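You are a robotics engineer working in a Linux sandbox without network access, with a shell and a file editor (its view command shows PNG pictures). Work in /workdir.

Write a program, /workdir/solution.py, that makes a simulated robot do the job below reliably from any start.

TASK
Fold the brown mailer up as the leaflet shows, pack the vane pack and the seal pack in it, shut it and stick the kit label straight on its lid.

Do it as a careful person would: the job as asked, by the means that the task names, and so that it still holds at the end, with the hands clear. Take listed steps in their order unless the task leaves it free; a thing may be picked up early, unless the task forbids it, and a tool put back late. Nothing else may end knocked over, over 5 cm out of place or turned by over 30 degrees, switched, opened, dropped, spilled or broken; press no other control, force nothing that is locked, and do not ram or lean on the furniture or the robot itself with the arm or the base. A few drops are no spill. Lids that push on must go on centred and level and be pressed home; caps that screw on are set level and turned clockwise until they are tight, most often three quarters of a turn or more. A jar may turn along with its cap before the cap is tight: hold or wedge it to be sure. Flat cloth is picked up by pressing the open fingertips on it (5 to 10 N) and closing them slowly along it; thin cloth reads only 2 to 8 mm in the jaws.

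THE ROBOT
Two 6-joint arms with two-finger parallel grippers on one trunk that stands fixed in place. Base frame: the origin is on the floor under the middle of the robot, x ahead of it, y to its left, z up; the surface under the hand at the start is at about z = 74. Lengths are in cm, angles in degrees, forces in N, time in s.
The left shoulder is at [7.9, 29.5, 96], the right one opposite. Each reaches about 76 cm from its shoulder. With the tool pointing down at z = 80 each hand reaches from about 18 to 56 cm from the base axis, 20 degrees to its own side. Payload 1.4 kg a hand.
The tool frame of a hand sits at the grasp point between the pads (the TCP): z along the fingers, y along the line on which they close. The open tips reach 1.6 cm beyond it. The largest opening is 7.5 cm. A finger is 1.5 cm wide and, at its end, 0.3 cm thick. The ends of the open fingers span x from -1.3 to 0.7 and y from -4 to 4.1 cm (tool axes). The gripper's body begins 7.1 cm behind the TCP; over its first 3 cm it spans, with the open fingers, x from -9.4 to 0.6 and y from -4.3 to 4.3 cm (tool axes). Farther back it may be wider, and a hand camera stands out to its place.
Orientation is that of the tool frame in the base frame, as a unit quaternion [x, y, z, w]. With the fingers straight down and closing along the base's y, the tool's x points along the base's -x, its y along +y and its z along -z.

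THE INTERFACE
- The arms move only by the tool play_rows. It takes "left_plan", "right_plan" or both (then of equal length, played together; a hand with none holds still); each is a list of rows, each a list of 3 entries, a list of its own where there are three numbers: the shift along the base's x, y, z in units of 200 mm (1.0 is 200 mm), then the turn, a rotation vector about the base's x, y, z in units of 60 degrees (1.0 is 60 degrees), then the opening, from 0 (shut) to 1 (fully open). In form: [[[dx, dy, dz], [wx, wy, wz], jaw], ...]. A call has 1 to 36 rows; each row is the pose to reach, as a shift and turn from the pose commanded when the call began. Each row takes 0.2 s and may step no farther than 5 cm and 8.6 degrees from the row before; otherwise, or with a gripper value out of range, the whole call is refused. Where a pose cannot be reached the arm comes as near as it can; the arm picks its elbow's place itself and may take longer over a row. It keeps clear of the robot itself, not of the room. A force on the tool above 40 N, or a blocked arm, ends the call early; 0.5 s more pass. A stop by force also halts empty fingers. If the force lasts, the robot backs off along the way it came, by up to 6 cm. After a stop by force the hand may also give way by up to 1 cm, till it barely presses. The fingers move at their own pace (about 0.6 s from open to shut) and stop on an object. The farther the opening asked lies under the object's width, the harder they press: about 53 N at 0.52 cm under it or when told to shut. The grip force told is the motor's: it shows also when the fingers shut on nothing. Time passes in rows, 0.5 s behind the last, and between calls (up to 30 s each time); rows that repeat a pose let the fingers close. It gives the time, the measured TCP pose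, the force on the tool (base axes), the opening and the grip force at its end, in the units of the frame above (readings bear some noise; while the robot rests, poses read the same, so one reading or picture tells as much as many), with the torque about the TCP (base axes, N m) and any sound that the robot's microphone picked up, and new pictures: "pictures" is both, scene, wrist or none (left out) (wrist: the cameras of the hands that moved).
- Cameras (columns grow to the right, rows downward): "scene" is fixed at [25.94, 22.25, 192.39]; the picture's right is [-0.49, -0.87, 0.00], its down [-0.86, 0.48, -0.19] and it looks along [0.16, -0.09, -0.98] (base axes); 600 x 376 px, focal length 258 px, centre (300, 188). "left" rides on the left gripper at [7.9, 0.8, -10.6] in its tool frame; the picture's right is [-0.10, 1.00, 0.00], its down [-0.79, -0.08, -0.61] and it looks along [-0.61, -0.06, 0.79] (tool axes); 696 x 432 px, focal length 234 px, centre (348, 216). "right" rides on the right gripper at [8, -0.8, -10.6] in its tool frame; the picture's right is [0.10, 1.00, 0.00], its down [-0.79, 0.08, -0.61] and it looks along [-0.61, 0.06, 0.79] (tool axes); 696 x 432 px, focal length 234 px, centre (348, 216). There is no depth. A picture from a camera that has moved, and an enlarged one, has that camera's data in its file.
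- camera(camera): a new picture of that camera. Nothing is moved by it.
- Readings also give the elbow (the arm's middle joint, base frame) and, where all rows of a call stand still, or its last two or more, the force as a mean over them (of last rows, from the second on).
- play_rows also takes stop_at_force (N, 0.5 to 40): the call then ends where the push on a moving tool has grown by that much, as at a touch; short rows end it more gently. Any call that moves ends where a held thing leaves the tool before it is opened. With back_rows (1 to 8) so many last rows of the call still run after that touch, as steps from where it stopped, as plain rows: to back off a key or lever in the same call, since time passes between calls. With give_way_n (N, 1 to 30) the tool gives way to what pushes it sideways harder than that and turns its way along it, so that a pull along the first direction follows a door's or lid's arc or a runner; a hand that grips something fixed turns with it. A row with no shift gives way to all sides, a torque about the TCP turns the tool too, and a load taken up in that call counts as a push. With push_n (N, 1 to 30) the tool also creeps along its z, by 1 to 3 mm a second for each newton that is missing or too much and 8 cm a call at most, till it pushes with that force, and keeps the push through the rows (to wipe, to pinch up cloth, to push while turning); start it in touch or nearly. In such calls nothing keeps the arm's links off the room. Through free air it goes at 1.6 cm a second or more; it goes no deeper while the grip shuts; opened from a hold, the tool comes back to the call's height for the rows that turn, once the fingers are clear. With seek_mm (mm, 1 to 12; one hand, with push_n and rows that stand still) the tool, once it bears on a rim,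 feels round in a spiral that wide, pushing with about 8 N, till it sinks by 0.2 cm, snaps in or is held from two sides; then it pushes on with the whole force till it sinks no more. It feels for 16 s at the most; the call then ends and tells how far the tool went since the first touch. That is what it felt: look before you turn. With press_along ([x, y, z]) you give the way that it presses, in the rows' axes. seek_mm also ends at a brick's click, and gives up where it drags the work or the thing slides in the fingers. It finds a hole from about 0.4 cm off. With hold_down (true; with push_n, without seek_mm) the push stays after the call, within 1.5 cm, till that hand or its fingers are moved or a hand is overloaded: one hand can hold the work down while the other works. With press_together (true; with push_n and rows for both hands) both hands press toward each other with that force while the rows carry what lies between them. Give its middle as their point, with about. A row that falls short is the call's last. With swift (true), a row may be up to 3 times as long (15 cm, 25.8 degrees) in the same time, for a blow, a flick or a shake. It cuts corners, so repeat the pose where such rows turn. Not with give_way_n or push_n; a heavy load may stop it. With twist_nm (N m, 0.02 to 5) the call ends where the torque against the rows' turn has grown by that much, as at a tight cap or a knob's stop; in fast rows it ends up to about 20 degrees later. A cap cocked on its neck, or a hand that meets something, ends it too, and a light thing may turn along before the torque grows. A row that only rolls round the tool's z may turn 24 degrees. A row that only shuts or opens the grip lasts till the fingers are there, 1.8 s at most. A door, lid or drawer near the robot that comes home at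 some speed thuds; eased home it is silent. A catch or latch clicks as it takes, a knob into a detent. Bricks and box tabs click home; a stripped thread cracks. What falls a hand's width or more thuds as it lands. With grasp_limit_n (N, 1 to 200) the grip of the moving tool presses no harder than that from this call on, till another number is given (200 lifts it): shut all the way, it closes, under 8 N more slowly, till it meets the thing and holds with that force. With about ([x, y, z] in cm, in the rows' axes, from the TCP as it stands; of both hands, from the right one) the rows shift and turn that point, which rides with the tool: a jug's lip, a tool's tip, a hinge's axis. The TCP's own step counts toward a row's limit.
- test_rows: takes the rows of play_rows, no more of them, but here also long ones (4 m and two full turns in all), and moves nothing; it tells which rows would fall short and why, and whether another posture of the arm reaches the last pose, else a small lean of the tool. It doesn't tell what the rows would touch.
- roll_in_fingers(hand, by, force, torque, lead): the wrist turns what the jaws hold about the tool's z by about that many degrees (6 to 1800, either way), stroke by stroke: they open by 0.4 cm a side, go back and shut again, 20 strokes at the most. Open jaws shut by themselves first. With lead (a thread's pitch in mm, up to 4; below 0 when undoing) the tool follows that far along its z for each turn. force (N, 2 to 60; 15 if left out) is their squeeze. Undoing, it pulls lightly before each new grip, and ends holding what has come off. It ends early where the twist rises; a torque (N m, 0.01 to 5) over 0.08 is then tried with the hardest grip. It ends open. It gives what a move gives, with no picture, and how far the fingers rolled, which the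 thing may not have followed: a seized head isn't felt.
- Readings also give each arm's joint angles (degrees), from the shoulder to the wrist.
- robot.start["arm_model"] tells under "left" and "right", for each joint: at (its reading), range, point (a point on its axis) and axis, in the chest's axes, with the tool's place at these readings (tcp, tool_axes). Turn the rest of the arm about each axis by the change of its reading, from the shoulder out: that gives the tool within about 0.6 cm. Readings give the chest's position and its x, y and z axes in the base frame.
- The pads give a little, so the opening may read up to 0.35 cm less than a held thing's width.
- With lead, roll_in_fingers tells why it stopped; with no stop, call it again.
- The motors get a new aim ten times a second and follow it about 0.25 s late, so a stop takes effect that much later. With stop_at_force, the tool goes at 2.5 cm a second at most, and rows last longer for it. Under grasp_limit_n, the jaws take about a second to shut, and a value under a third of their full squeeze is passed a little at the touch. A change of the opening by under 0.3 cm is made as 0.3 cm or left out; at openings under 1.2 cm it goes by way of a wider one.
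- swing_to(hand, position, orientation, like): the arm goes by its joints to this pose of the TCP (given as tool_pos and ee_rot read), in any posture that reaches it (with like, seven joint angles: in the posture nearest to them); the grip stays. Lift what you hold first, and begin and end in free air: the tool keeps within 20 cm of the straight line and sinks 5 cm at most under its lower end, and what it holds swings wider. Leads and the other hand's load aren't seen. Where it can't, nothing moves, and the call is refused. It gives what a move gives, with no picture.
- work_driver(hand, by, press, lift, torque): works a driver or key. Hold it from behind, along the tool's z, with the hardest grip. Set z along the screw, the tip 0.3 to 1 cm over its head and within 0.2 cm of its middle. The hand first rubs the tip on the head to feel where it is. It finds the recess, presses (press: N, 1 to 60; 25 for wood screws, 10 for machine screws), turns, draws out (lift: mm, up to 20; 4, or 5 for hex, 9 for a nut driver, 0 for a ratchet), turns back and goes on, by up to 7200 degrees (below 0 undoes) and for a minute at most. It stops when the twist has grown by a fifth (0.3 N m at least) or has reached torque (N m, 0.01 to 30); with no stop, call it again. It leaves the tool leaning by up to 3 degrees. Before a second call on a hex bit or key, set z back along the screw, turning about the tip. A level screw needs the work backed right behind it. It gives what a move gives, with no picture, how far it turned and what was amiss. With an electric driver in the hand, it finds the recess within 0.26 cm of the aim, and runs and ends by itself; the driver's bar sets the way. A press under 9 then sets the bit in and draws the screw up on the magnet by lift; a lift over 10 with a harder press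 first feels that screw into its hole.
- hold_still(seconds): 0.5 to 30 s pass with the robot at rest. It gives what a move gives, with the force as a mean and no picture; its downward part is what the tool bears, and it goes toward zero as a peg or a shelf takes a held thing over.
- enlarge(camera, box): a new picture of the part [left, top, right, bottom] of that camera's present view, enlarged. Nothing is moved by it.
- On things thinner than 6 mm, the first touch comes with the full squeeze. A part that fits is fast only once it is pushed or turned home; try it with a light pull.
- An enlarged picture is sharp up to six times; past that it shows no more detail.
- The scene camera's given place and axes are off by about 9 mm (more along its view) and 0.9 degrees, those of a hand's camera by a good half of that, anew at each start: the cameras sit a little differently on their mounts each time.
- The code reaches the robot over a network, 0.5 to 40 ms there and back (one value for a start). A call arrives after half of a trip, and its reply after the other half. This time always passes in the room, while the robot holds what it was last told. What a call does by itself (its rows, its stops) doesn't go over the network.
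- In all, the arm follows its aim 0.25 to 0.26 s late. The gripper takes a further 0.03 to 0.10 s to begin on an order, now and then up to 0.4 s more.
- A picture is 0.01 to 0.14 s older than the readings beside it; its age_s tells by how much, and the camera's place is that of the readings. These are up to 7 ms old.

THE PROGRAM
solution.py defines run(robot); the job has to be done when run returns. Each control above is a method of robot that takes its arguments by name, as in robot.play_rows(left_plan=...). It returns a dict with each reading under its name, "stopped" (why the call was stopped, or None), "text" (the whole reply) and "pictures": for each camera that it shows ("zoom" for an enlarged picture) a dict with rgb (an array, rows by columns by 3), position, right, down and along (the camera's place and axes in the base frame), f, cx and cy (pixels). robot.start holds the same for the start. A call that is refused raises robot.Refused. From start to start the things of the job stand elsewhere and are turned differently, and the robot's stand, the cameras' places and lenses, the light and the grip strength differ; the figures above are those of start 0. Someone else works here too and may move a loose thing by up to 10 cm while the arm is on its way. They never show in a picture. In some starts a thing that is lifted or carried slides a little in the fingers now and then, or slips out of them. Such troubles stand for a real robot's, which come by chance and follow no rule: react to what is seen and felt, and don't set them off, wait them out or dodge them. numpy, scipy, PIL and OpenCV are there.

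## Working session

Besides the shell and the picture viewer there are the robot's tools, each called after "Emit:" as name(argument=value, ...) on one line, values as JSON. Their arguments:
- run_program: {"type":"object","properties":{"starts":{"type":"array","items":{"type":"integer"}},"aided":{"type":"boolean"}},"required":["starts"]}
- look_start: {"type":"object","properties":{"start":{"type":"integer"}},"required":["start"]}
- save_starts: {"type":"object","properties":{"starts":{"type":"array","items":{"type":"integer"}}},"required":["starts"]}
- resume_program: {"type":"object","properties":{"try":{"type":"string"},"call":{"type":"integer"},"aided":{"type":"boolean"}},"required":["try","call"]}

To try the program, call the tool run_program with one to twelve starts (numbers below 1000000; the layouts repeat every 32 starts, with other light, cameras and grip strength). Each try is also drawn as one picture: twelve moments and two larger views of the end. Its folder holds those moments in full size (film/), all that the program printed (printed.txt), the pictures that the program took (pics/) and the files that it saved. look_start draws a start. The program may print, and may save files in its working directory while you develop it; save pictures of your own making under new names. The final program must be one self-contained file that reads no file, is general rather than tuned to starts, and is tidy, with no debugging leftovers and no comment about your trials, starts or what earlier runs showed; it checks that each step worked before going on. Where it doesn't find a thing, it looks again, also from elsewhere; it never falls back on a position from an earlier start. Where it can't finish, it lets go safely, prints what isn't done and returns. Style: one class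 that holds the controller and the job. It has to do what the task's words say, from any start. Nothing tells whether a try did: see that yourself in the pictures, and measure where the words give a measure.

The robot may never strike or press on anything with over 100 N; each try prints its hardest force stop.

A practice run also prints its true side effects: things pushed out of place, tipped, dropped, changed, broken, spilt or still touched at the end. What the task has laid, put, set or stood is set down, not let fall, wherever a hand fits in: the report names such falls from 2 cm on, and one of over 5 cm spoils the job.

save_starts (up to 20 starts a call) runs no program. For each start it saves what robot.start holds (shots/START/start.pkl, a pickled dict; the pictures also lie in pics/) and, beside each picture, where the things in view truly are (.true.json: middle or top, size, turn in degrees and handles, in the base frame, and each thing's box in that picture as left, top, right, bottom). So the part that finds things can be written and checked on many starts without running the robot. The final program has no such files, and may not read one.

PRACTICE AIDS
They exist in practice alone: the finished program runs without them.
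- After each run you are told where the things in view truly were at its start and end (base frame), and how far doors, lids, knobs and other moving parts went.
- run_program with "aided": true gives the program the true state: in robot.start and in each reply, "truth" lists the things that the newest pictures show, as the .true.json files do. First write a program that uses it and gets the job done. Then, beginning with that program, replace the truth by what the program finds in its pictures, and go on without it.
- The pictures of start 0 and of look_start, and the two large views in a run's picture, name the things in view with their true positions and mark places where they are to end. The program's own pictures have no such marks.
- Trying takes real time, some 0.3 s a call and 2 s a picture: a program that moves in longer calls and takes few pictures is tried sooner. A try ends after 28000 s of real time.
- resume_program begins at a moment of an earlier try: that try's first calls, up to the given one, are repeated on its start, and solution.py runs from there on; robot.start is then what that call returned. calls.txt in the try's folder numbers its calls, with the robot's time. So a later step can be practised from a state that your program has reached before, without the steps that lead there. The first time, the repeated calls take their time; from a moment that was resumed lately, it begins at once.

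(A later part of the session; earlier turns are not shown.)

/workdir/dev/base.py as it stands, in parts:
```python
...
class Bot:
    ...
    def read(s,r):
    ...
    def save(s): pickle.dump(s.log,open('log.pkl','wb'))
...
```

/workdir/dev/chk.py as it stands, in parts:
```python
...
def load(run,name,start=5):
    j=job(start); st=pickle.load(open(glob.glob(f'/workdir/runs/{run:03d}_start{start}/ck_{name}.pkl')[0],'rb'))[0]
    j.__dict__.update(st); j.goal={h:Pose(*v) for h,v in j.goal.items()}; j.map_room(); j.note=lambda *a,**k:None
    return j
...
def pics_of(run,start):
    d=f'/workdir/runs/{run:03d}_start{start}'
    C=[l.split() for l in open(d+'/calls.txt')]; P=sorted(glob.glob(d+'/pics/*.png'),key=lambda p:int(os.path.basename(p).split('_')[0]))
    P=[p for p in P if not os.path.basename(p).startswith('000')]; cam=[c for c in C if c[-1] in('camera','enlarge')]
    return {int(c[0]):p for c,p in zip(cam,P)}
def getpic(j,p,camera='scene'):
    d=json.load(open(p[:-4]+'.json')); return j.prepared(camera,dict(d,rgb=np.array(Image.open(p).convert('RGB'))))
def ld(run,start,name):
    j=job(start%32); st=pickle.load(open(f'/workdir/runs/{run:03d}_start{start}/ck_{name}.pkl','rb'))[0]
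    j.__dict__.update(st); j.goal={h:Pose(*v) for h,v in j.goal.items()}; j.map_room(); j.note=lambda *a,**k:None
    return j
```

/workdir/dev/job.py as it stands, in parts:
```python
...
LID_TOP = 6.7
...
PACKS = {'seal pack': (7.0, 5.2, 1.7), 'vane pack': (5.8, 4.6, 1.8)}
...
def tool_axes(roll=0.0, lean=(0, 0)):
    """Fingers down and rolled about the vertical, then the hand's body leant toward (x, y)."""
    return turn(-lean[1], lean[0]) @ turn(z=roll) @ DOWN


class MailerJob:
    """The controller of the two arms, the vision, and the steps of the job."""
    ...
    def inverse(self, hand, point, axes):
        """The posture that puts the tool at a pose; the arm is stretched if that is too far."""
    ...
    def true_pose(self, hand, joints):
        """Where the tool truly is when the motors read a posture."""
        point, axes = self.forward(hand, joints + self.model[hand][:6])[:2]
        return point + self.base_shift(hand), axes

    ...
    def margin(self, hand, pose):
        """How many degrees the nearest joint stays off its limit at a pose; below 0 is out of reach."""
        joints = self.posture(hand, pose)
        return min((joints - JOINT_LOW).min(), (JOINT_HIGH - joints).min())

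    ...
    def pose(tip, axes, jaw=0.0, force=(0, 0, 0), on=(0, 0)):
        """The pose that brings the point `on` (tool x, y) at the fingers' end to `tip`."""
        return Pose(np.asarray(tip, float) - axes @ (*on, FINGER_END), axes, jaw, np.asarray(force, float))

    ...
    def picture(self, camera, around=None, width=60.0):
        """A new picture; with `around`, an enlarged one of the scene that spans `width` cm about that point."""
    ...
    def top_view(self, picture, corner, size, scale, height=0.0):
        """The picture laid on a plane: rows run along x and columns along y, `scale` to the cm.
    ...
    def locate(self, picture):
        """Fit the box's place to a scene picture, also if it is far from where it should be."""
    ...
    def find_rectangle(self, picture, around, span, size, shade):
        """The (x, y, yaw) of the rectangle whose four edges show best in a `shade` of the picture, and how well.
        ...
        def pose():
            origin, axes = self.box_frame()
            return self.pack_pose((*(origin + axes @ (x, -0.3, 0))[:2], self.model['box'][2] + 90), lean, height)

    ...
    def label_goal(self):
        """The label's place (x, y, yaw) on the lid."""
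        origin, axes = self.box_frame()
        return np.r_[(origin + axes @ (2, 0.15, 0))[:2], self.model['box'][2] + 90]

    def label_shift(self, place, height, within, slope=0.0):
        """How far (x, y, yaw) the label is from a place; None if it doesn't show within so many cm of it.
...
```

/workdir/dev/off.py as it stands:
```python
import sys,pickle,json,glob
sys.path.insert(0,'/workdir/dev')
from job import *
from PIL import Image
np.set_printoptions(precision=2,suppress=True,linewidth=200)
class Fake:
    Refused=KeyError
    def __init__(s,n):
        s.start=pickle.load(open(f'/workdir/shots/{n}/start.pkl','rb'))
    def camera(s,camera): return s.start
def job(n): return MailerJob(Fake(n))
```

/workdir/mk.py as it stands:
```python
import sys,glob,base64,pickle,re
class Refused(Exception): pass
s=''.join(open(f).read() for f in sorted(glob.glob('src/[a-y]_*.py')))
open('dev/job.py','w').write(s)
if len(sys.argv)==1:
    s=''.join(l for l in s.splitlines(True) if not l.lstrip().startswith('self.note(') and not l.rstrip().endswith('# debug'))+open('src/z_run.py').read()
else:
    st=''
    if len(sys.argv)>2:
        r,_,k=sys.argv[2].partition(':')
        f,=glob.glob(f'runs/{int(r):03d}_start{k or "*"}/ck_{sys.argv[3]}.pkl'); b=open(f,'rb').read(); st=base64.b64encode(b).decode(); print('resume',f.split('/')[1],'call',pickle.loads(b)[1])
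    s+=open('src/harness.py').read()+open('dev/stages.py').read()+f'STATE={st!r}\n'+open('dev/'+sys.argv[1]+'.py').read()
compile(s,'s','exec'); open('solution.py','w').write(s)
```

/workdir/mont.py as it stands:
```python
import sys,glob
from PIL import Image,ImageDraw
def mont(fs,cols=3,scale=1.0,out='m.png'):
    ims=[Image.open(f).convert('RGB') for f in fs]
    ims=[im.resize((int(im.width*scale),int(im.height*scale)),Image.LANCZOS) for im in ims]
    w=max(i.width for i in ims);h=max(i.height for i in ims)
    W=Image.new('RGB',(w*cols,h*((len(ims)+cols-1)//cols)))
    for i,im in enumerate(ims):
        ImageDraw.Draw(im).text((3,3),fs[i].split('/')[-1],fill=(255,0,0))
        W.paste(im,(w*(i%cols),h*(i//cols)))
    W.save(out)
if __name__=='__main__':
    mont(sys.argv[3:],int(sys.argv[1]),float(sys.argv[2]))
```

```bash
cd /workdir; for d in runs/098_start{0,4} runs/108_start{8,12,13} runs/112_start{1,2,9} runs/113_start3 runs/114_start{6,7,11} runs/117_start{5,14} runs/122_start42 runs/123_start{16,17,19}; do echo "$d $(grep '^plan' $d/out.txt | tail -1 | sed 's/np.int64//')"; sed -n '/ hover /,$p' $d/out.txt | grep -E " laid |^label" | sed -E 's/.* laid .* r \[([^]]*)\] want \[([^]]*)\] F.*/LAID \1 -> \2/; s/label //; s/([0-9]\.[0-9][0-9])[0-9]+/\1/g; s/  +/ /g' | tr '\n' '|' | cut -c1-420; echo; done
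```

```text
runs/098_start0 plan ((0, -90), 15, 0)
scene [-0.06 -0.12 -0.81] 0.72|LAID 2.08 -3.3 8.04 -> 2. -3.29 8.04|scene [ 0.08 -0.15 -0.81] 0.78|scene [ 0.1 -0.3 -0.68] 0.94|

runs/098_start4 plan ((15, 90), 15, (90))
scene [-0.33 0.01 1.66] 0.75|LAID 4.35 -3.26 7.99 -> 4.4 -3.29 8.04|scene [-0.04 0.46 -0.34] 0.87|scene [-0.1 0.3 -0.78] 0.96|

runs/108_start8 plan ((-15, -90), 15, (-90))
scene [-0.24 0.25 -0.07] 0.69|LAID -0.4 -3.33 8.12 -> -0.4 -3.29 8.04|scene [0.19 0.15 0.43] 0.85|scene [ 0.3 0.2 -1.19] 0.95|

runs/108_start12 plan ((45, 90), 15, (90))
scene [-0.2 0.38 1.41] 0.66|LAID 4.39 -3.34 7.89 -> 4.4 -3.29 8.04|scene [-0.05 0.37 1.91] 0.86|scene [-0.1 0.3 0.97] 0.94|

runs/108_start13 plan ((-15, -90), 15, 0)
scene [-0.1 0.05 -4.73] 0.53|LAID -0.42 -3.33 8.11 -> -0.4 -3.29 8.04|scene [-0.02 0.05 -0.23] 0.83|scene [ 0. -0.1 -1.25] 0.95|

runs/112_start1 plan ((45, 90), 15, (90))
scene [ 0.07 -0.15 2.54] 0.59|LAID 4.56 -3.31 7.94 -> 4.4 -3.29 8.04|scene [ 0.15 -0.12 0.54] 0.82|scene [ 0. -0.1 0.07] 0.93|

runs/112_start2 plan ((45, 90), 25, (90))
scene [-0.89 0.24 10.14] 0.40|LAID 4.5 -3.14 8.21 -> 4.4 -3.29 8.04|scene [-0.05 0.67 4.14] 0.80|LAID 4.87 -3.61 8.2 -> 4.78 -3.68 8.04|scene [ 0.15 -0.13 -0.36] 0.71|scene [ 2. 0.9 -0.17] 0.78|

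runs/112_start9 plan ((0, -90), 15, 0)
scene [ 0.16 -0.15 -1.06] 0.75|LAID 2.06 -3.04 8.42 -> 2. -3.29 8.04|scene [ 0.27 0.05 -0.56] 0.73|scene [ 0.2 0. -0.63] 0.95|

runs/113_start3 plan ((45, 90), 30, (90))
scene [-1.07 0.41 4.86] 0.58|LAID 4.42 -3.24 8.03 -> 4.4 -3.29 8.04|scene [-0.65 0.67 4.88] 0.86|LAID 5.01 -3.03 8.09 -> 4.99 -3.18 8.04|scene [0.35 0.07 0.35] 0.87|scene [ 0.2 -0.1 0.45] 0.94|scene [ 0.2 -0.1 -0.03] 0.94|

runs/114_start6 plan ((-30, -90), 15, (-90))
scene [-0.4 -0.15 -6.15] 0.45|LAID -0.22 -3.23 8.72 -> -0.4 -3.29 8.04|scene [-0.11 0.15 0.52] 0.80|scene [-0.1 -0.1 -0.41] 0.93|scene [-0.2 -0.2 -0.97] 0.93|

runs/114_start7 plan ((15, 90), 15, (90))
scene [-1. -0.61 -0.19] 0.41|LAID 4.55 -3.21 8.15 -> 4.4 -3.29 8.04|scene [-0.24 0.45 -2.08] 0.85|scene [-0.5 0.1 -2.12] 0.94|scene [-0.5 0.1 -1.96] 0.94|

runs/114_start11 plan ((15, 90), 15, (90))
scene [-0.45 0.16 -1.81] 0.72|LAID 4.55 -3.32 8.13 -> 4.4 -3.29 8.04|scene [-0.33 0.25 0.14] 0.85|scene [-0.4 0.1 -1.76] 0.95|scene [-0.4 0.1 -1.71] 0.95|

runs/117_start5 plan ((0, -90), 15, 0)
scene [-0.24 -0.03 -0.26] 0.71|LAID 2.12 -3.43 7.99 -> 2. -3.29 8.04|scene [-0.12 0.05 -0.32] 0.74|scene [-0.1 -0.1 -0.85] 0.95|scene [-0.1 -0.1 -1.02] 0.95|

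runs/117_start14 plan ((-30, -90), 15, 0)
scene [ 0.17 -0.65 -6.22] 0.48|LAID -0.39 -3.14 8.54 -> -0.4 -3.29 8.04|scene [ 0.49 -0.05 0.29] 0.74|scene [ 0.5 -0.3 0.11] 0.91|scene [ 0.5 -0.3 0.05] 0.91|

runs/122_start42 plan ((30, 90), 15, (90))
scene [-0.25 -0.27 0.56] 0.62|LAID 4.56 -3.2 8.2 -> 4.4 -3.29 8.04|scene [-0.04 0.16 0.57] 0.84|scene [-0.2 0.1 -0.49] 0.96|scene [-0.2 0.1 -0.39] 0.96|

runs/123_start16 plan ((-15, -90), 15, (-90))
scene [ 0.06 -0.25 -0.4 ] 0.61|LAID -0.31 -3.44 8.27 -> -0.4 -3.29 8.04|scene [ 0.38 -0.35 -0.28] 0.84|scene [ 0.3 -0.5 0.77] 0.93|scene [ 0.3 -0.5 0.75] 0.93|

runs/123_start17 plan ((-45, -90), 15, 0)
scene [ 0.17 -0.12 -3.74] 0.57|LAID -0.05 -3.02 10.2 -> -0.4 -3.29 8.04|scene [0.7 0.75 0.24] 0.54|LAID -0.97 -3.65 9.83 -> -1.33 -3.85 8.04|scene [ 0.1 -0.55 -0.28] 0.72|scene [-0.2 -1. -0.19] 0.92|scene [ 0.1 -2.4 -2.73] 0.25|left [-1. 0.8 -1.23] 0.51|right [-0.1 0.1 89.27] 0.30|

runs/123_start19 plan ((45, 90), 15, (90))
scene [-0.99 0.24 4.14] 0.57|LAID 4.26 -3.16 8.53 -> 4.4 -3.29 8.04|scene [-0.15 0.67 2.6 ] 0.83|LAID 4.71 -3.43 8.43 -> 4.93 -3.53 8.04|scene [-0.15 -0.03 -0.39] 0.83|scene [-0.3 0. -0.96] 0.95|scene [-0.3 0. -0.85] 0.95|
```

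```bash
cd /workdir; cat > /tmp/t.py <<'EOF'
import sys; sys.path.insert(0,'/workdir/dev')
from chk import *
P=pics_of(123,19); ks=sorted(P); print([(k,os.path.basename(P[k])) for k in ks if 545<k<640])
P=pics_of(123,17); ks=sorted(P); print([(k,os.path.basename(P[k])) for k in ks if 798<k<825])
EOF
python /tmp/t.py; grep -n "CHECKPOINT" runs/123_start19/out.txt | sed -n '14,32p'
```

```text
[(546, '593_zoom.png'), (548, '595_zoom.png'), (550, '597_left.png'), (555, '602_left.png'), (557, '604_zoom.png'), (559, '606_zoom.png'), (561, '608_left.png'), (566, '614_left.png'), (568, '616_zoom.png'), (570, '618_zoom.png'), (572, '620_left.png'), (577, '625_left.png'), (579, '627_zoom.png'), (581, '629_zoom.png'), (583, '631_left.png'), (588, '636_left.png'), (594, '642_zoom.png'), (596, '644_left.png'), (598, '646_right.png'), (600, '648_zoom.png'), (601, '649_zoom.png'), (603, '651_zoom.png'), (605, '653_zoom.png'), (607, '655_left.png'), (612, '661_left.png'), (614, '663_zoom.png'), (616, '665_zoom.png'), (618, '667_left.png'), (623, '672_left.png'), (625, '674_zoom.png'), (627, '676_zoom.png'), (629, '678_left.png'), (634, '683_left.png'), (638, '687_zoom.png')]
[(800, '847_scene.png'), (801, '848_zoom.png'), (802, '849_zoom.png'), (805, '852_scene.png'), (806, '853_zoom.png'), (807, '854_zoom.png'), (811, '858_scene.png'), (814, '861_zoom.png'), (817, '864_scene.png'), (818, '865_zoom.png'), (819, '866_zoom.png'), (822, '869_scene.png')]
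70:CHECKPOINT look9 call 259 clock 475.4
77:CHECKPOINT look10 call 302 clock 553.1
78:CHECKPOINT left_ears call 303 clock 554.2
105:CHECKPOINT look11 call 370 clock 669.9
106:CHECKPOINT left_side call 371 clock 671.0
114:CHECKPOINT look12 call 385 clock 703.4
121:CHECKPOINT look13 call 428 clock 782.5
122:CHECKPOINT right_ears call 429 clock 783.5
130:CHECKPOINT look14 call 443 clock 816.8
151:CHECKPOINT look15 call 499 clock 915.3
152:CHECKPOINT right_side call 500 clock 916.3
160:CHECKPOINT look16 call 524 clock 949.3
162:CHECKPOINT packing_vane call 526 clock 950.4
169:CHECKPOINT look17 call 599 clock 1039.9
176:CHECKPOINT look18 call 651 clock 1107.1
178:CHECKPOINT packing_seal call 653 clock 1108.2
186:CHECKPOINT look19 call 667 clock 1140.4
193:CHECKPOINT look20 call 692 clock 1186.7
194:CHECKPOINT flap call 693 clock 1187.7
```

```bash
cd /workdir; P=runs/123_start19/pics; Q=runs/123_start17/pics; python mont.py 3 0.75 $P/593_zoom.png $P/597_left.png $P/602_left.png $P/683_left.png $Q/853_zoom.png $Q/854_zoom.png
```

```text
(no output)
```

View /workdir/m.png

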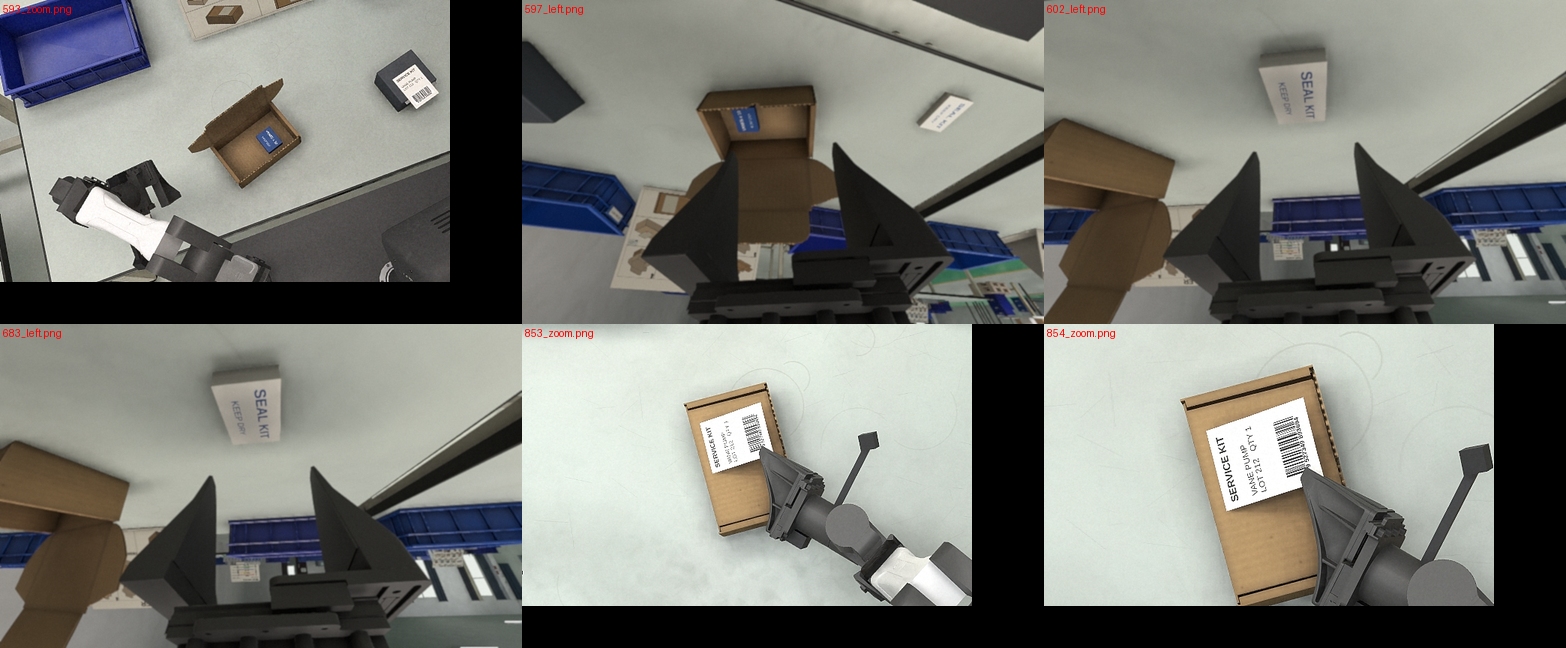

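```bash
cd /workdir; python mk.py; cat > /tmp/t.py <<'EOF'
import sys; sys.path.insert(0,'/workdir/dev')
from chk import *
j=ld(123,17,'look29'); P=pics_of(123,17)
for a,b,z in ((806,807,10.2),(818,819,9.83)):
    j.locate(getpic(j,P[a])); goal=j.label_goal(); pic=getpic(j,P[b]); j.picture=lambda *x,**k:pic
    for sl in (7,14,np.degrees(np.arcsin((z-7)/8.55)),np.degrees(np.arcsin((z-6.7)/8.55))):
        print(round(sl),end=' '); s=j.label_shift(goal,LID_TOP,3,sl)
print(json.load(open('/workdir/runs/123_start19/pics/602_left.json')).keys())
EOF
python /tmp/t.py; cat runs/123_start19/calls.txt | sed -n '550,556p'; ls runs/123_start19 | head -50 | tr '\n' ' '
```

```text
7 label scene [0.7  0.75 0.25] 0.5401306098448315
14 label scene [ 0.68  0.1  -0.75] 0.7645314232670926
22 label scene [ 0.63 -0.11 -1.75] 0.8283539979187524
24 label scene [ 0.62 -0.21 -1.75] 0.8210944547566317
7 label scene [ 0.1  -0.55 -0.26] 0.7209387923827776
14 label scene [-0.12 -0.7  -0.76] 0.8086820909856673
19 label scene [-0.18 -0.72 -1.26] 0.8265128185921083
21 label scene [-0.21 -0.84 -1.26] 0.8273246704534392
dict_keys(['position', 'right', 'down', 'along', 'f', 'cx', 'cy', 'age_s'])
550 977.5 s camera
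551 981.9 s play_rows
552 983.0 s hold_still
553 983.9 s play_rows
554 984.9 s hold_still
555 985.0 s camera
556 987.6 s play_rows
calls.txt ck_back.pkl ck_flap.pkl ck_front.pkl ck_label.pkl ck_left_ears.pkl ck_left_side.pkl ck_left_wing.pkl ck_lid.pkl ck_look1.pkl ck_look10.pkl ck_look11.pkl ck_look12.pkl ck_look13.pkl ck_look14.pkl ck_look15.pkl ck_look16.pkl ck_look17.pkl ck_look18.pkl ck_look19.pkl ck_look2.pkl ck_look20.pkl ck_look21.pkl ck_look22.pkl ck_look23.pkl ck_look24.pkl ck_look25.pkl ck_look26.pkl ck_look27.pkl ck_look28.pkl ck_look29.pkl ck_look3.pkl ck_look4.pkl ck_look5.pkl ck_look6.pkl ck_look7.pkl ck_look8.pkl ck_look9.pkl ck_packing_seal.pkl ck_packing_vane.pkl ck_right_ears.pkl ck_right_side.pkl ck_right_wing.pkl ck_seal_aside.pkl ck_survey.pkl ck_vane_aside.pkl film film.png look01_0.jpg look01_1.jpg 
```

```bash
cd /workdir; cat dev/off.py; cat >> dev/chk.py <<'EOF'
def handpic(j,start,p,hand):
    s=pickle.load(open(f'/workdir/shots/{start}/start.pkl','rb')); c=s['pictures'][hand]; A=lambda d:np.column_stack([d['right'],d['down'],d['along']])
    R0=Rotation.from_quat(s[hand+'_ee_rot']).as_matrix(); rel=R0.T@A(c); off=R0.T@(np.array(c['position'])-s[hand+'_tool_pos'])
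    pic=getpic(j,p,hand); R=Rotation.from_matrix(A(pic)@rel.T).as_matrix(); pic['hand']=(np.array(pic['position'])-R@off,R); return pic
EOF
cat > /tmp/t.py <<'EOF'
import sys,re; sys.path.insert(0,'/workdir/dev')
from chk import *
import glob
shades=dict(white=lambda v:np.log(v[...,0]+20), pink=lambda v:6*np.log((v[...,0]+20)/(v[...,1]+20)), both=lambda v:np.log(v[...,0]+20)+4*np.log((v[...,0]+20)/(v[...,1]+20)),white2=lambda v:2.5*np.log(v[...,0]+20))
tiles=[]
for run,s in ((98,0),(98,4),(108,8),(108,12),(108,13),(112,1),(112,2),(112,3),(112,9),(114,6),(114,7),(114,11),(117,5),(117,14),(117,15),(123,16),(123,17),(123,18),(123,19)):
    t=open(f'/workdir/runs/{run:03d}_start{s}/out.txt').read(); P=pics_of(run,s); j=ld(run,s,'survey')
    ns=[int(m[1]) for m in re.finditer(r'#(\d+) gripped.* w ([\d.]+)',t) if float(m[2])>4.8]
    if s==19: ns+=[556,567,613]
    for n in ns:
        k=max(k for k in P if k<=n); pic=handpic(j,s,P[k],'left'); tip=j.true_pose('left',j.inverse('left',*pic['hand']))[0]
        out=[]
        for nm,sh in shades.items():
            pl,sc=j.find_rectangle(pic,tip,24,PACKS['seal pack'],sh); out.append(f'{nm} {sc:.2f} {(pl-(tip[0],tip[1],0)).round(1)}')
        print(s,n,' | '.join(out).replace('  ',' '))
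        v=j.top_view(pic,tip[:2]-7,(14,14),10,1.7); tiles.append(v.clip(0,255).astype(np.uint8))
while len(tiles)%10: tiles.append(tiles[0]*0)
Image.fromarray(np.vstack([np.hstack(tiles[i:i+10]) for i in range(0,len(tiles),10)])).save('/workdir/m.png')
EOF
python /tmp/t.py
```

```text
import sys,pickle,json,glob
sys.path.insert(0,'/workdir/dev')
from job import *
from PIL import Image
np.set_printoptions(precision=2,suppress=True,linewidth=200)
class Fake:
    Refused=KeyError
    def __init__(s,n):
        s.start=pickle.load(open(f'/workdir/shots/{n}/start.pkl','rb'))
    def camera(s,camera): return s.start
def job(n): return MailerJob(Fake(n))
12 49 white 0.94 [ 0.2 -0. 139.5] | pink 0.78 [ 0.1  0.1 139.5] | both 0.97 [ 0.2 -0. 139.5] | white2 0.98 [ 0.2 -0. 139.5]
12 599 white 0.73 [ 0.9 0.2 -0.5] | pink 0.67 [ 0.8 0.2 -0.5] | both 0.92 [ 0.9 0.2 -0.5] | white2 0.90 [ 0.9 0.2 -0.5]
1 53 white 0.89 [ 0.2  0.1 104.5] | pink 0.78 [ 0.1 -0.1 104.5] | both 0.95 [ 0.2  0.1 104.5] | white2 0.97 [ 0.2  0.1 105. ]
1 713 white 0.75 [ 2.1 -1.5 8. ] | pink 0.78 [ 1.9 -1.4 7.5] | both 0.92 [ 2.1 -1.5 8. ] | white2 0.91 [ 2.1 -1.5 8. ]
2 72 white 0.79 [ -0.2 -0.2 112. ] | pink 0.69 [ -0.2 -0.3 112.5] | both 0.90 [ -0.2 -0.1 112.5] | white2 0.93 [ -0.2 -0.2 112.5]
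2 501 white 0.78 [ 1.1 -0.2 -0.5] | pink 0.45 [ 1. -0.2 1. ] | both 0.91 [ 1.1 -0.2 -0.5] | white2 0.92 [ 1. -0.2 -0.5]
3 49 white 0.88 [ 0.5 -0.1 58. ] | pink 0.76 [ 0.5 -0.2 58.5] | both 0.94 [ 0.6 -0. 58. ] | white2 0.96 [ 0.6 -0. 58. ]
3 492 white 0.73 [ 0.6 -0. -0.5] | pink 0.84 [ 0.8 -0.1 0.5] | both 0.92 [ 0.6 -0.  0. ] | white2 0.90 [ 0.6 -0. -0.5]
9 76 white 0.90 [ 0.5 0.1 59.5] | pink 0.73 [ 0.5 -0.1 58.5] | both 0.95 [ 0.5 0.1 59.5] | white2 0.96 [ 0.5 0.1 59.5]
6 83 white 0.90 [-0.2 -0.2 77. ] | pink 0.81 [-0.2 -0.4 77. ] | both 0.94 [-0.2 -0.2 77. ] | white2 0.96 [-0.2 -0.2 77. ]
6 560 white 0.79 [ 0.6 -0.1 0. ] | pink 0.76 [ 0.7 -0.1 0. ] | both 0.93 [ 0.6 -0.1 0. ] | white2 0.93 [ 0.6 -0.1 0. ]
7 60 white 0.92 [ -0.3  0.1 150.5] | pink 0.86 [ -0.4  0.1 150.5] | both 0.96 [ -0.3  0.1 150. ] | white2 0.97 [ -0.3  0.1 150. ]
7 511 white 0.69 [ 0.6 -0. -1. ] | pink 0.71 [ 0.9 -0.1 -0.5] | both 0.91 [ 0.8 -0. -1. ] | white2 0.88 [ 0.6 -0. -1.5]
11 551 white 0.87 [ 1.1 -0.5 131. ] | pink 0.66 [ 1.1 -0.5 131. ] | both 0.93 [ 1.1 -0.5 131. ] | white2 0.95 [ 1.1 -0.5 131.5]
5 72 white 0.92 [ 1. -0.3 74.5] | pink 0.77 [ 1. -0.4 73.5] | both 0.95 [ 1. -0.3 74.5] | white2 0.97 [ 1. -0.3 74. ]
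5 563 white 0.86 [ 0.4 -0.2 0. ] | pink 0.64 [ 0.5 -0.2 0. ] | both 0.94 [ 0.4 -0.2 0. ] | white2 0.96 [ 0.4 -0.2 -0.5]
14 72 white 0.87 [ 0.1 -0.2 82. ] | pink 0.81 [ 0.1 -0.4 82.5] | both 0.94 [ 0.1 -0.2 81.5] | white2 0.95 [ 0.2 -0.2 82. ]
14 538 white 0.81 [ 0.6 -0.  0. ] | pink 0.76 [ 0.8 -0.1 1. ] | both 0.94 [ 0.6 -0.1 0. ] | white2 0.94 [ 0.6 -0.  0. ]
15 76 white 0.92 [ 0.9 0.3 58. ] | pink 0.43 [ 0.6 0. 57.5] | both 0.95 [ 0.9 0.3 57.5] | white2 0.97 [ 0.9 0.3 57.5]
15 1095 white 0.81 [ 0.6 -0.  0.5] | pink 0.77 [ 0.6 -0.  1. ] | both 0.93 [ 0.6 -0.  0. ] | white2 0.94 [ 0.6 -0.  0. ]
16 50 white 0.92 [ -0.2 -0.1 131. ] | pink 0.92 [ -0.2 -0. 131. ] | both 0.97 [ -0.2 -0. 131.5] | white2 0.97 [ -0.2 -0.1 131.5]
18 60 white 0.93 [ 0.3 -0.2 139.5] | pink 0.77 [ 0.2 -0.1 139. ] | both 0.96 [ 0.3 -0.2 140. ] | white2 0.97 [ 0.3 -0.2 140. ]
19 54 white 0.91 [ -0.2 -0. 155. ] | pink 0.79 [ -0.3 -0. 155.5] | both 0.95 [ -0.2 -0. 154.5] | white2 0.96 [ -0.2  0.1 154.5]
19 637 white 0.54 [ 0.4 -0.3 -0.5] | pink 0.70 [ 0.5 -0.3 0.5] | both 0.87 [ 0.4 -0.3 -0.5] | white2 0.72 [ 0.4 -0.3 -1. ]
19 556 white 0.48 [ 0.8 -0.2 -0.5] | pink 0.71 [ 0.8 -0.3 0. ] | both 0.86 [ 0.8 -0.2 -0.5] | white2 0.64 [ 0.8 -0.2 -1. ]
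19 567 white 0.49 [ 0.4 -0.2 0. ] | pink 0.73 [ 0.6 -0.2 0. ] | both 0.87 [ 0.6 -0.2 0. ] | white2 0.66 [ 0.4 -0.2 -0.5]
19 613 white 0.48 [ 0.6 -0.1 0.5] | pink 0.71 [ 0.6 -0.1 -0.5] | both 0.85 [ 0.7 -0.1 0.5] | white2 0.62 [ 0.6 -0.1 0. ]
```

View /workdir/m.png

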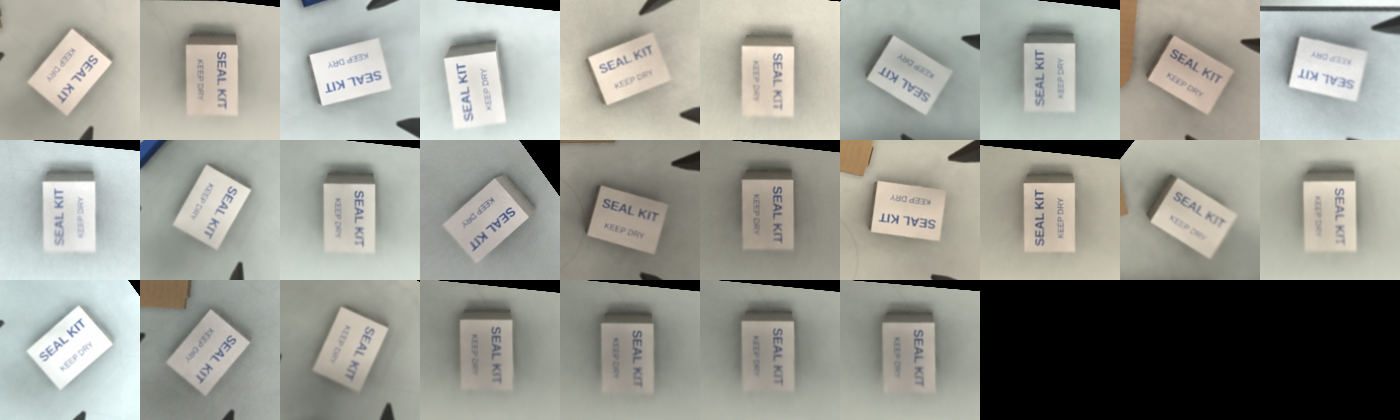

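```bash
cd /workdir; sed -i 's/^shades=.*/L=lambda v:np.log(v+20); shades=dict(mag2=lambda v:L(v)@np.float32((3,-4,2)), mag3=lambda v:L(v)@np.float32((4,-5,2)))/' /tmp/t.py; python /tmp/t.py | cut -c1-110; cat > /tmp/t2.py <<'EOF'
import sys,re; sys.path.insert(0,'/workdir/dev')
from chk import *
L=lambda v:np.log(v+20); shades=dict(white=MailerJob.whiteness,mag2=lambda v:L(v)@np.float32((3,-4,2)))
res={k:[] for k in shades}
for d in sorted(glob.glob('/workdir/shots/*'))[::2]:
    s=int(d.split('/')[-1]); j=job(s); T={t['name']:t for t in json.load(open(d+'/pics/000_scene.true.json'))} if isinstance(json.load(open(d+'/pics/000_scene.true.json')),list) else None
    if T is None: T={t['name']:t for t in list(json.load(open(d+'/pics/000_scene.true.json')).values())[-1]}
    pic=j.picture('scene')
    for nm,sh in shades.items():
        pl,sc=j.find_rectangle(pic,(44,28),66,PACKS['seal pack'],sh)
        e=np.linalg.norm(pl[:2]-T['seal pack']['centre'][:2]) if 'seal pack' in T else 99
        res[nm].append((sc,e))
for nm,r in res.items():
    r=np.array(r); print(nm,'true',np.sort(r[r[:,1]<5,0]).round(2),'\n  false',np.sort(r[r[:,1]>=5,0]).round(2))
EOF
python /tmp/t2.py
```

```text
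12 49 mag2 0.96 [ 0.2 -0. 139.5] | mag3 0.96 [ 0.2 -0. 139.5]
12 599 mag2 0.86 [ 0.9 0.2 -0.5] | mag3 0.89 [ 0.9 0.2 -0.5]
1 53 mag2 0.93 [ 0.2  0.1 104.5] | mag3 0.94 [ 0.2  0.1 104.5]
1 713 mag2 0.87 [ 2.1 -1.5 8. ] | mag3 0.90 [ 2.1 -1.5 8. ]
2 72 mag2 0.85 [ -0.2 -0.1 112. ] | mag3 0.87 [ -0.2 -0.1 112. ]
2 501 mag2 0.87 [ 1.1 -0.2 -1. ] | mag3 0.89 [ 1.1 -0.2 -0.5]
3 49 mag2 0.92 [ 0.5 -0.1 58. ] | mag3 0.93 [ 0.6 -0. 58.5]
3 492 mag2 0.85 [ 0.6 -0.  0. ] | mag3 0.89 [ 0.6 -0.  0. ]
9 76 mag2 0.93 [ 0.5 0.1 59.5] | mag3 0.94 [ 0.5 0.1 59.5]
6 83 mag2 0.92 [-0.2 -0.2 77. ] | mag3 0.93 [-0.2 -0.2 77. ]
6 560 mag2 0.88 [ 0.7 -0.1 -0.5] | mag3 0.90 [ 0.7 -0.1 0. ]
7 60 mag2 0.95 [ -0.3  0.1 150.5] | mag3 0.95 [ -0.3  0.1 150. ]
7 511 mag2 0.84 [ 0.6 -0. -1. ] | mag3 0.88 [ 0.6 -0. -1. ]
11 551 mag2 0.90 [ 1.1 -0.5 131. ] | mag3 0.91 [ 1.1 -0.5 131. ]
5 72 mag2 0.94 [ 1. -0.3 74.5] | mag3 0.94 [ 1. -0.3 74.5]
5 563 mag2 0.91 [ 0.4 -0.2 0. ] | mag3 0.93 [ 0.4 -0.2 0. ]
14 72 mag2 0.91 [ 0.1 -0.2 81.5] | mag3 0.93 [ 0.1 -0.2 82. ]
14 538 mag2 0.90 [ 0.6 -0.1 0. ] | mag3 0.92 [ 0.6 -0.1 0. ]
15 76 mag2 0.94 [ 0.9 0.3 58. ] | mag3 0.95 [ 0.9 0.3 57.5]
15 1095 mag2 0.89 [ 0.6 -0.  0.5] | mag3 0.91 [ 0.6 -0.  0. ]
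16 50 mag2 0.95 [ -0.2 -0. 131. ] | mag3 0.96 [ -0.2 -0. 131.5]
18 60 mag2 0.95 [ 0.3 -0.2 140. ] | mag3 0.95 [ 0.3 -0.2 140. ]
19 54 mag2 0.94 [ -0.2 -0. 155. ] | mag3 0.95 [ -0.2 -0. 154.5]
19 637 mag2 0.78 [ 0.4 -0.3 -0.5] | mag3 0.84 [ 0.4 -0.3 -0.5]
19 556 mag2 0.76 [ 0.8 -0.2 -0.5] | mag3 0.82 [ 0.8 -0.2 -0.5]
19 567 mag2 0.77 [ 0.6 -0.2 0. ] | mag3 0.83 [ 0.6 -0.2 0. ]
19 613 mag2 0.75 [ 0.6 -0.1 0. ] | mag3 0.81 [ 0.6 -0.1 0. ]
white true [0.25 0.27 0.28 0.29 0.34 0.46 0.58 0.64 0.64 0.72 0.76 0.77 0.77 0.78 0.78 0.79 0.79 0.8  0.81 0.83 0.83 0.83 0.84 0.85 0.85 0.85 0.86 0.86 0.86 0.87 0.87 0.88] 
  false [0.19 0.19 0.2  0.21 0.22 0.22 0.23 0.24 0.25 0.25 0.26 0.27 0.27 0.29 0.38 0.39]
mag2 true [0.2  0.26 0.32 0.33 0.35 0.44 0.48 0.48 0.69 0.73 0.75 0.79 0.8  0.81 0.83 0.84 0.84 0.85 0.85 0.85 0.86 0.86 0.87 0.87 0.88 0.88 0.88 0.89 0.89 0.89 0.89 0.89 0.9  0.9 ] 
  false [0.15 0.19 0.19 0.2  0.21 0.21 0.22 0.23 0.25 0.26 0.31 0.35 0.36 0.38]
```

```bash
cd /workdir; cat > /tmp/t.py <<'EOF'
import sys; sys.path.insert(0,'/workdir/dev')
from chk import *
j=job(18); print(ld(123,18,'survey').things)
C=np.column_stack([(-.1,1,0),(-.79,-.08,-.61),(-.61,-.06,.79)])
pts=np.array([(x,y,z) for x in range(32,52,3) for y in range(-12,27,4) for z in (75,81)]+[(48,y,z) for y in range(-12,21,4) for z in (86,92,97)],float)
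im=np.array(Image.open('/workdir/runs/123_start18/pics/625_left.png').convert('L'))
free=np.ones(im.shape,np.uint8); cv2.fillPoly(free,[np.array([(290,180),(410,180),(530,310),(520,432),(210,432),(195,310)])],0)
R=[]
for x,y,z,roll,lx,ly in product(range(26,42,3),range(4,26,4),(101,104,107),range(-120,121,15),range(-30,1,6),range(-6,31,6)):
    p=j.pose((x,y,z),tool_axes(roll,(lx,ly)),1.0)
    cam=p.point+p.axes@(7.9,.8,-10.6); loc=(pts-cam)@(p.axes@C); u=(loc[:,:2]/np.maximum(loc[:,2:],.5)*234+(348,216)).astype(int)
    ok=(u>12).all(1)&(u<(684,420)).all(1); ok[ok]=free[u[ok,1],u[ok,0]]>0
    if ok.mean()<.8: continue
    d=cam-(42,6,80); el=np.degrees(np.arcsin(d[2]/np.linalg.norm(d)))
    if el<55: continue
    m=j.margin('left',p)
    if m>5: R.append((ok.mean()+.004*min(el,72)+.004*(z-100),ok.mean(),el,m,(x,y,z,roll,lx,ly),cam))
for r in sorted(R,key=lambda r:-r[0])[:14]: print(np.array(r[:4]),r[4],r[5])
EOF
time python /tmp/t.py
```

```text
{'seal pack': array([ 48.55,  41.35, 139.5 ]), 'vane pack': array([27.83, 39.73, 61.5 ]), 'label': array([ 34.5, -24. ,   5. ])}
[ 1.24  0.93 70.35  7.84] (38, 4, 107, 15, -6, 30) [ 28.95   8.78 117.35]
[ 1.23  0.92 76.01  5.17] (41, 4, 107, 30, -6, 30) [ 32.49   7.07 118.4 ]
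[ 1.23  0.93 68.52  6.22] (38, 8, 107, 15, -6, 30) [ 28.95  12.78 117.35]
[ 1.22  0.9  74.05 14.9 ] (41, 4, 107, 30, -12, 30) [ 31.32   6.85 117.49]
[ 1.22  0.91 69.91 18.  ] (38, 4, 107, 30, -12, 30) [ 28.32   6.85 117.49]
[ 1.22  0.93 65.14  6.17] (35, 4, 107, 15, -12, 18) [ 24.8    6.28 117.13]
[ 1.22  0.93 64.9  12.62] (35, 4, 107, 15, -12, 24) [ 24.81   7.43 116.82]
[ 1.21  0.91 68.83 15.98] (38, 8, 107, 30, -12, 30) [ 28.32  10.85 117.49]
[ 1.21  0.91 68.83  9.87] (38, 4, 107, 15, -12, 24) [ 27.81   7.43 116.82]
[ 1.21  0.93 63.92 11.67] (35, 8, 107, 15, -12, 24) [ 24.81  11.43 116.82]
[ 1.21  0.92 64.48  6.5 ] (35, 8, 107, 15, -12, 18) [ 24.8   10.28 117.13]
[ 1.21  0.92 65.31 10.04] (35, 4, 107, 0, -6, 30) [ 25.95  10.57 116.31]
[ 1.2   0.92 63.38  8.21] (35, 8, 107, 0, -6, 30) [ 25.95  14.57 116.31]
[ 1.2   0.92 63.22 16.67] (35, 8, 107, 15, -12, 30) [ 24.84  12.53 116.39]
real	0m15.463s
user	0m15.250s
sys	0m0.248s
```

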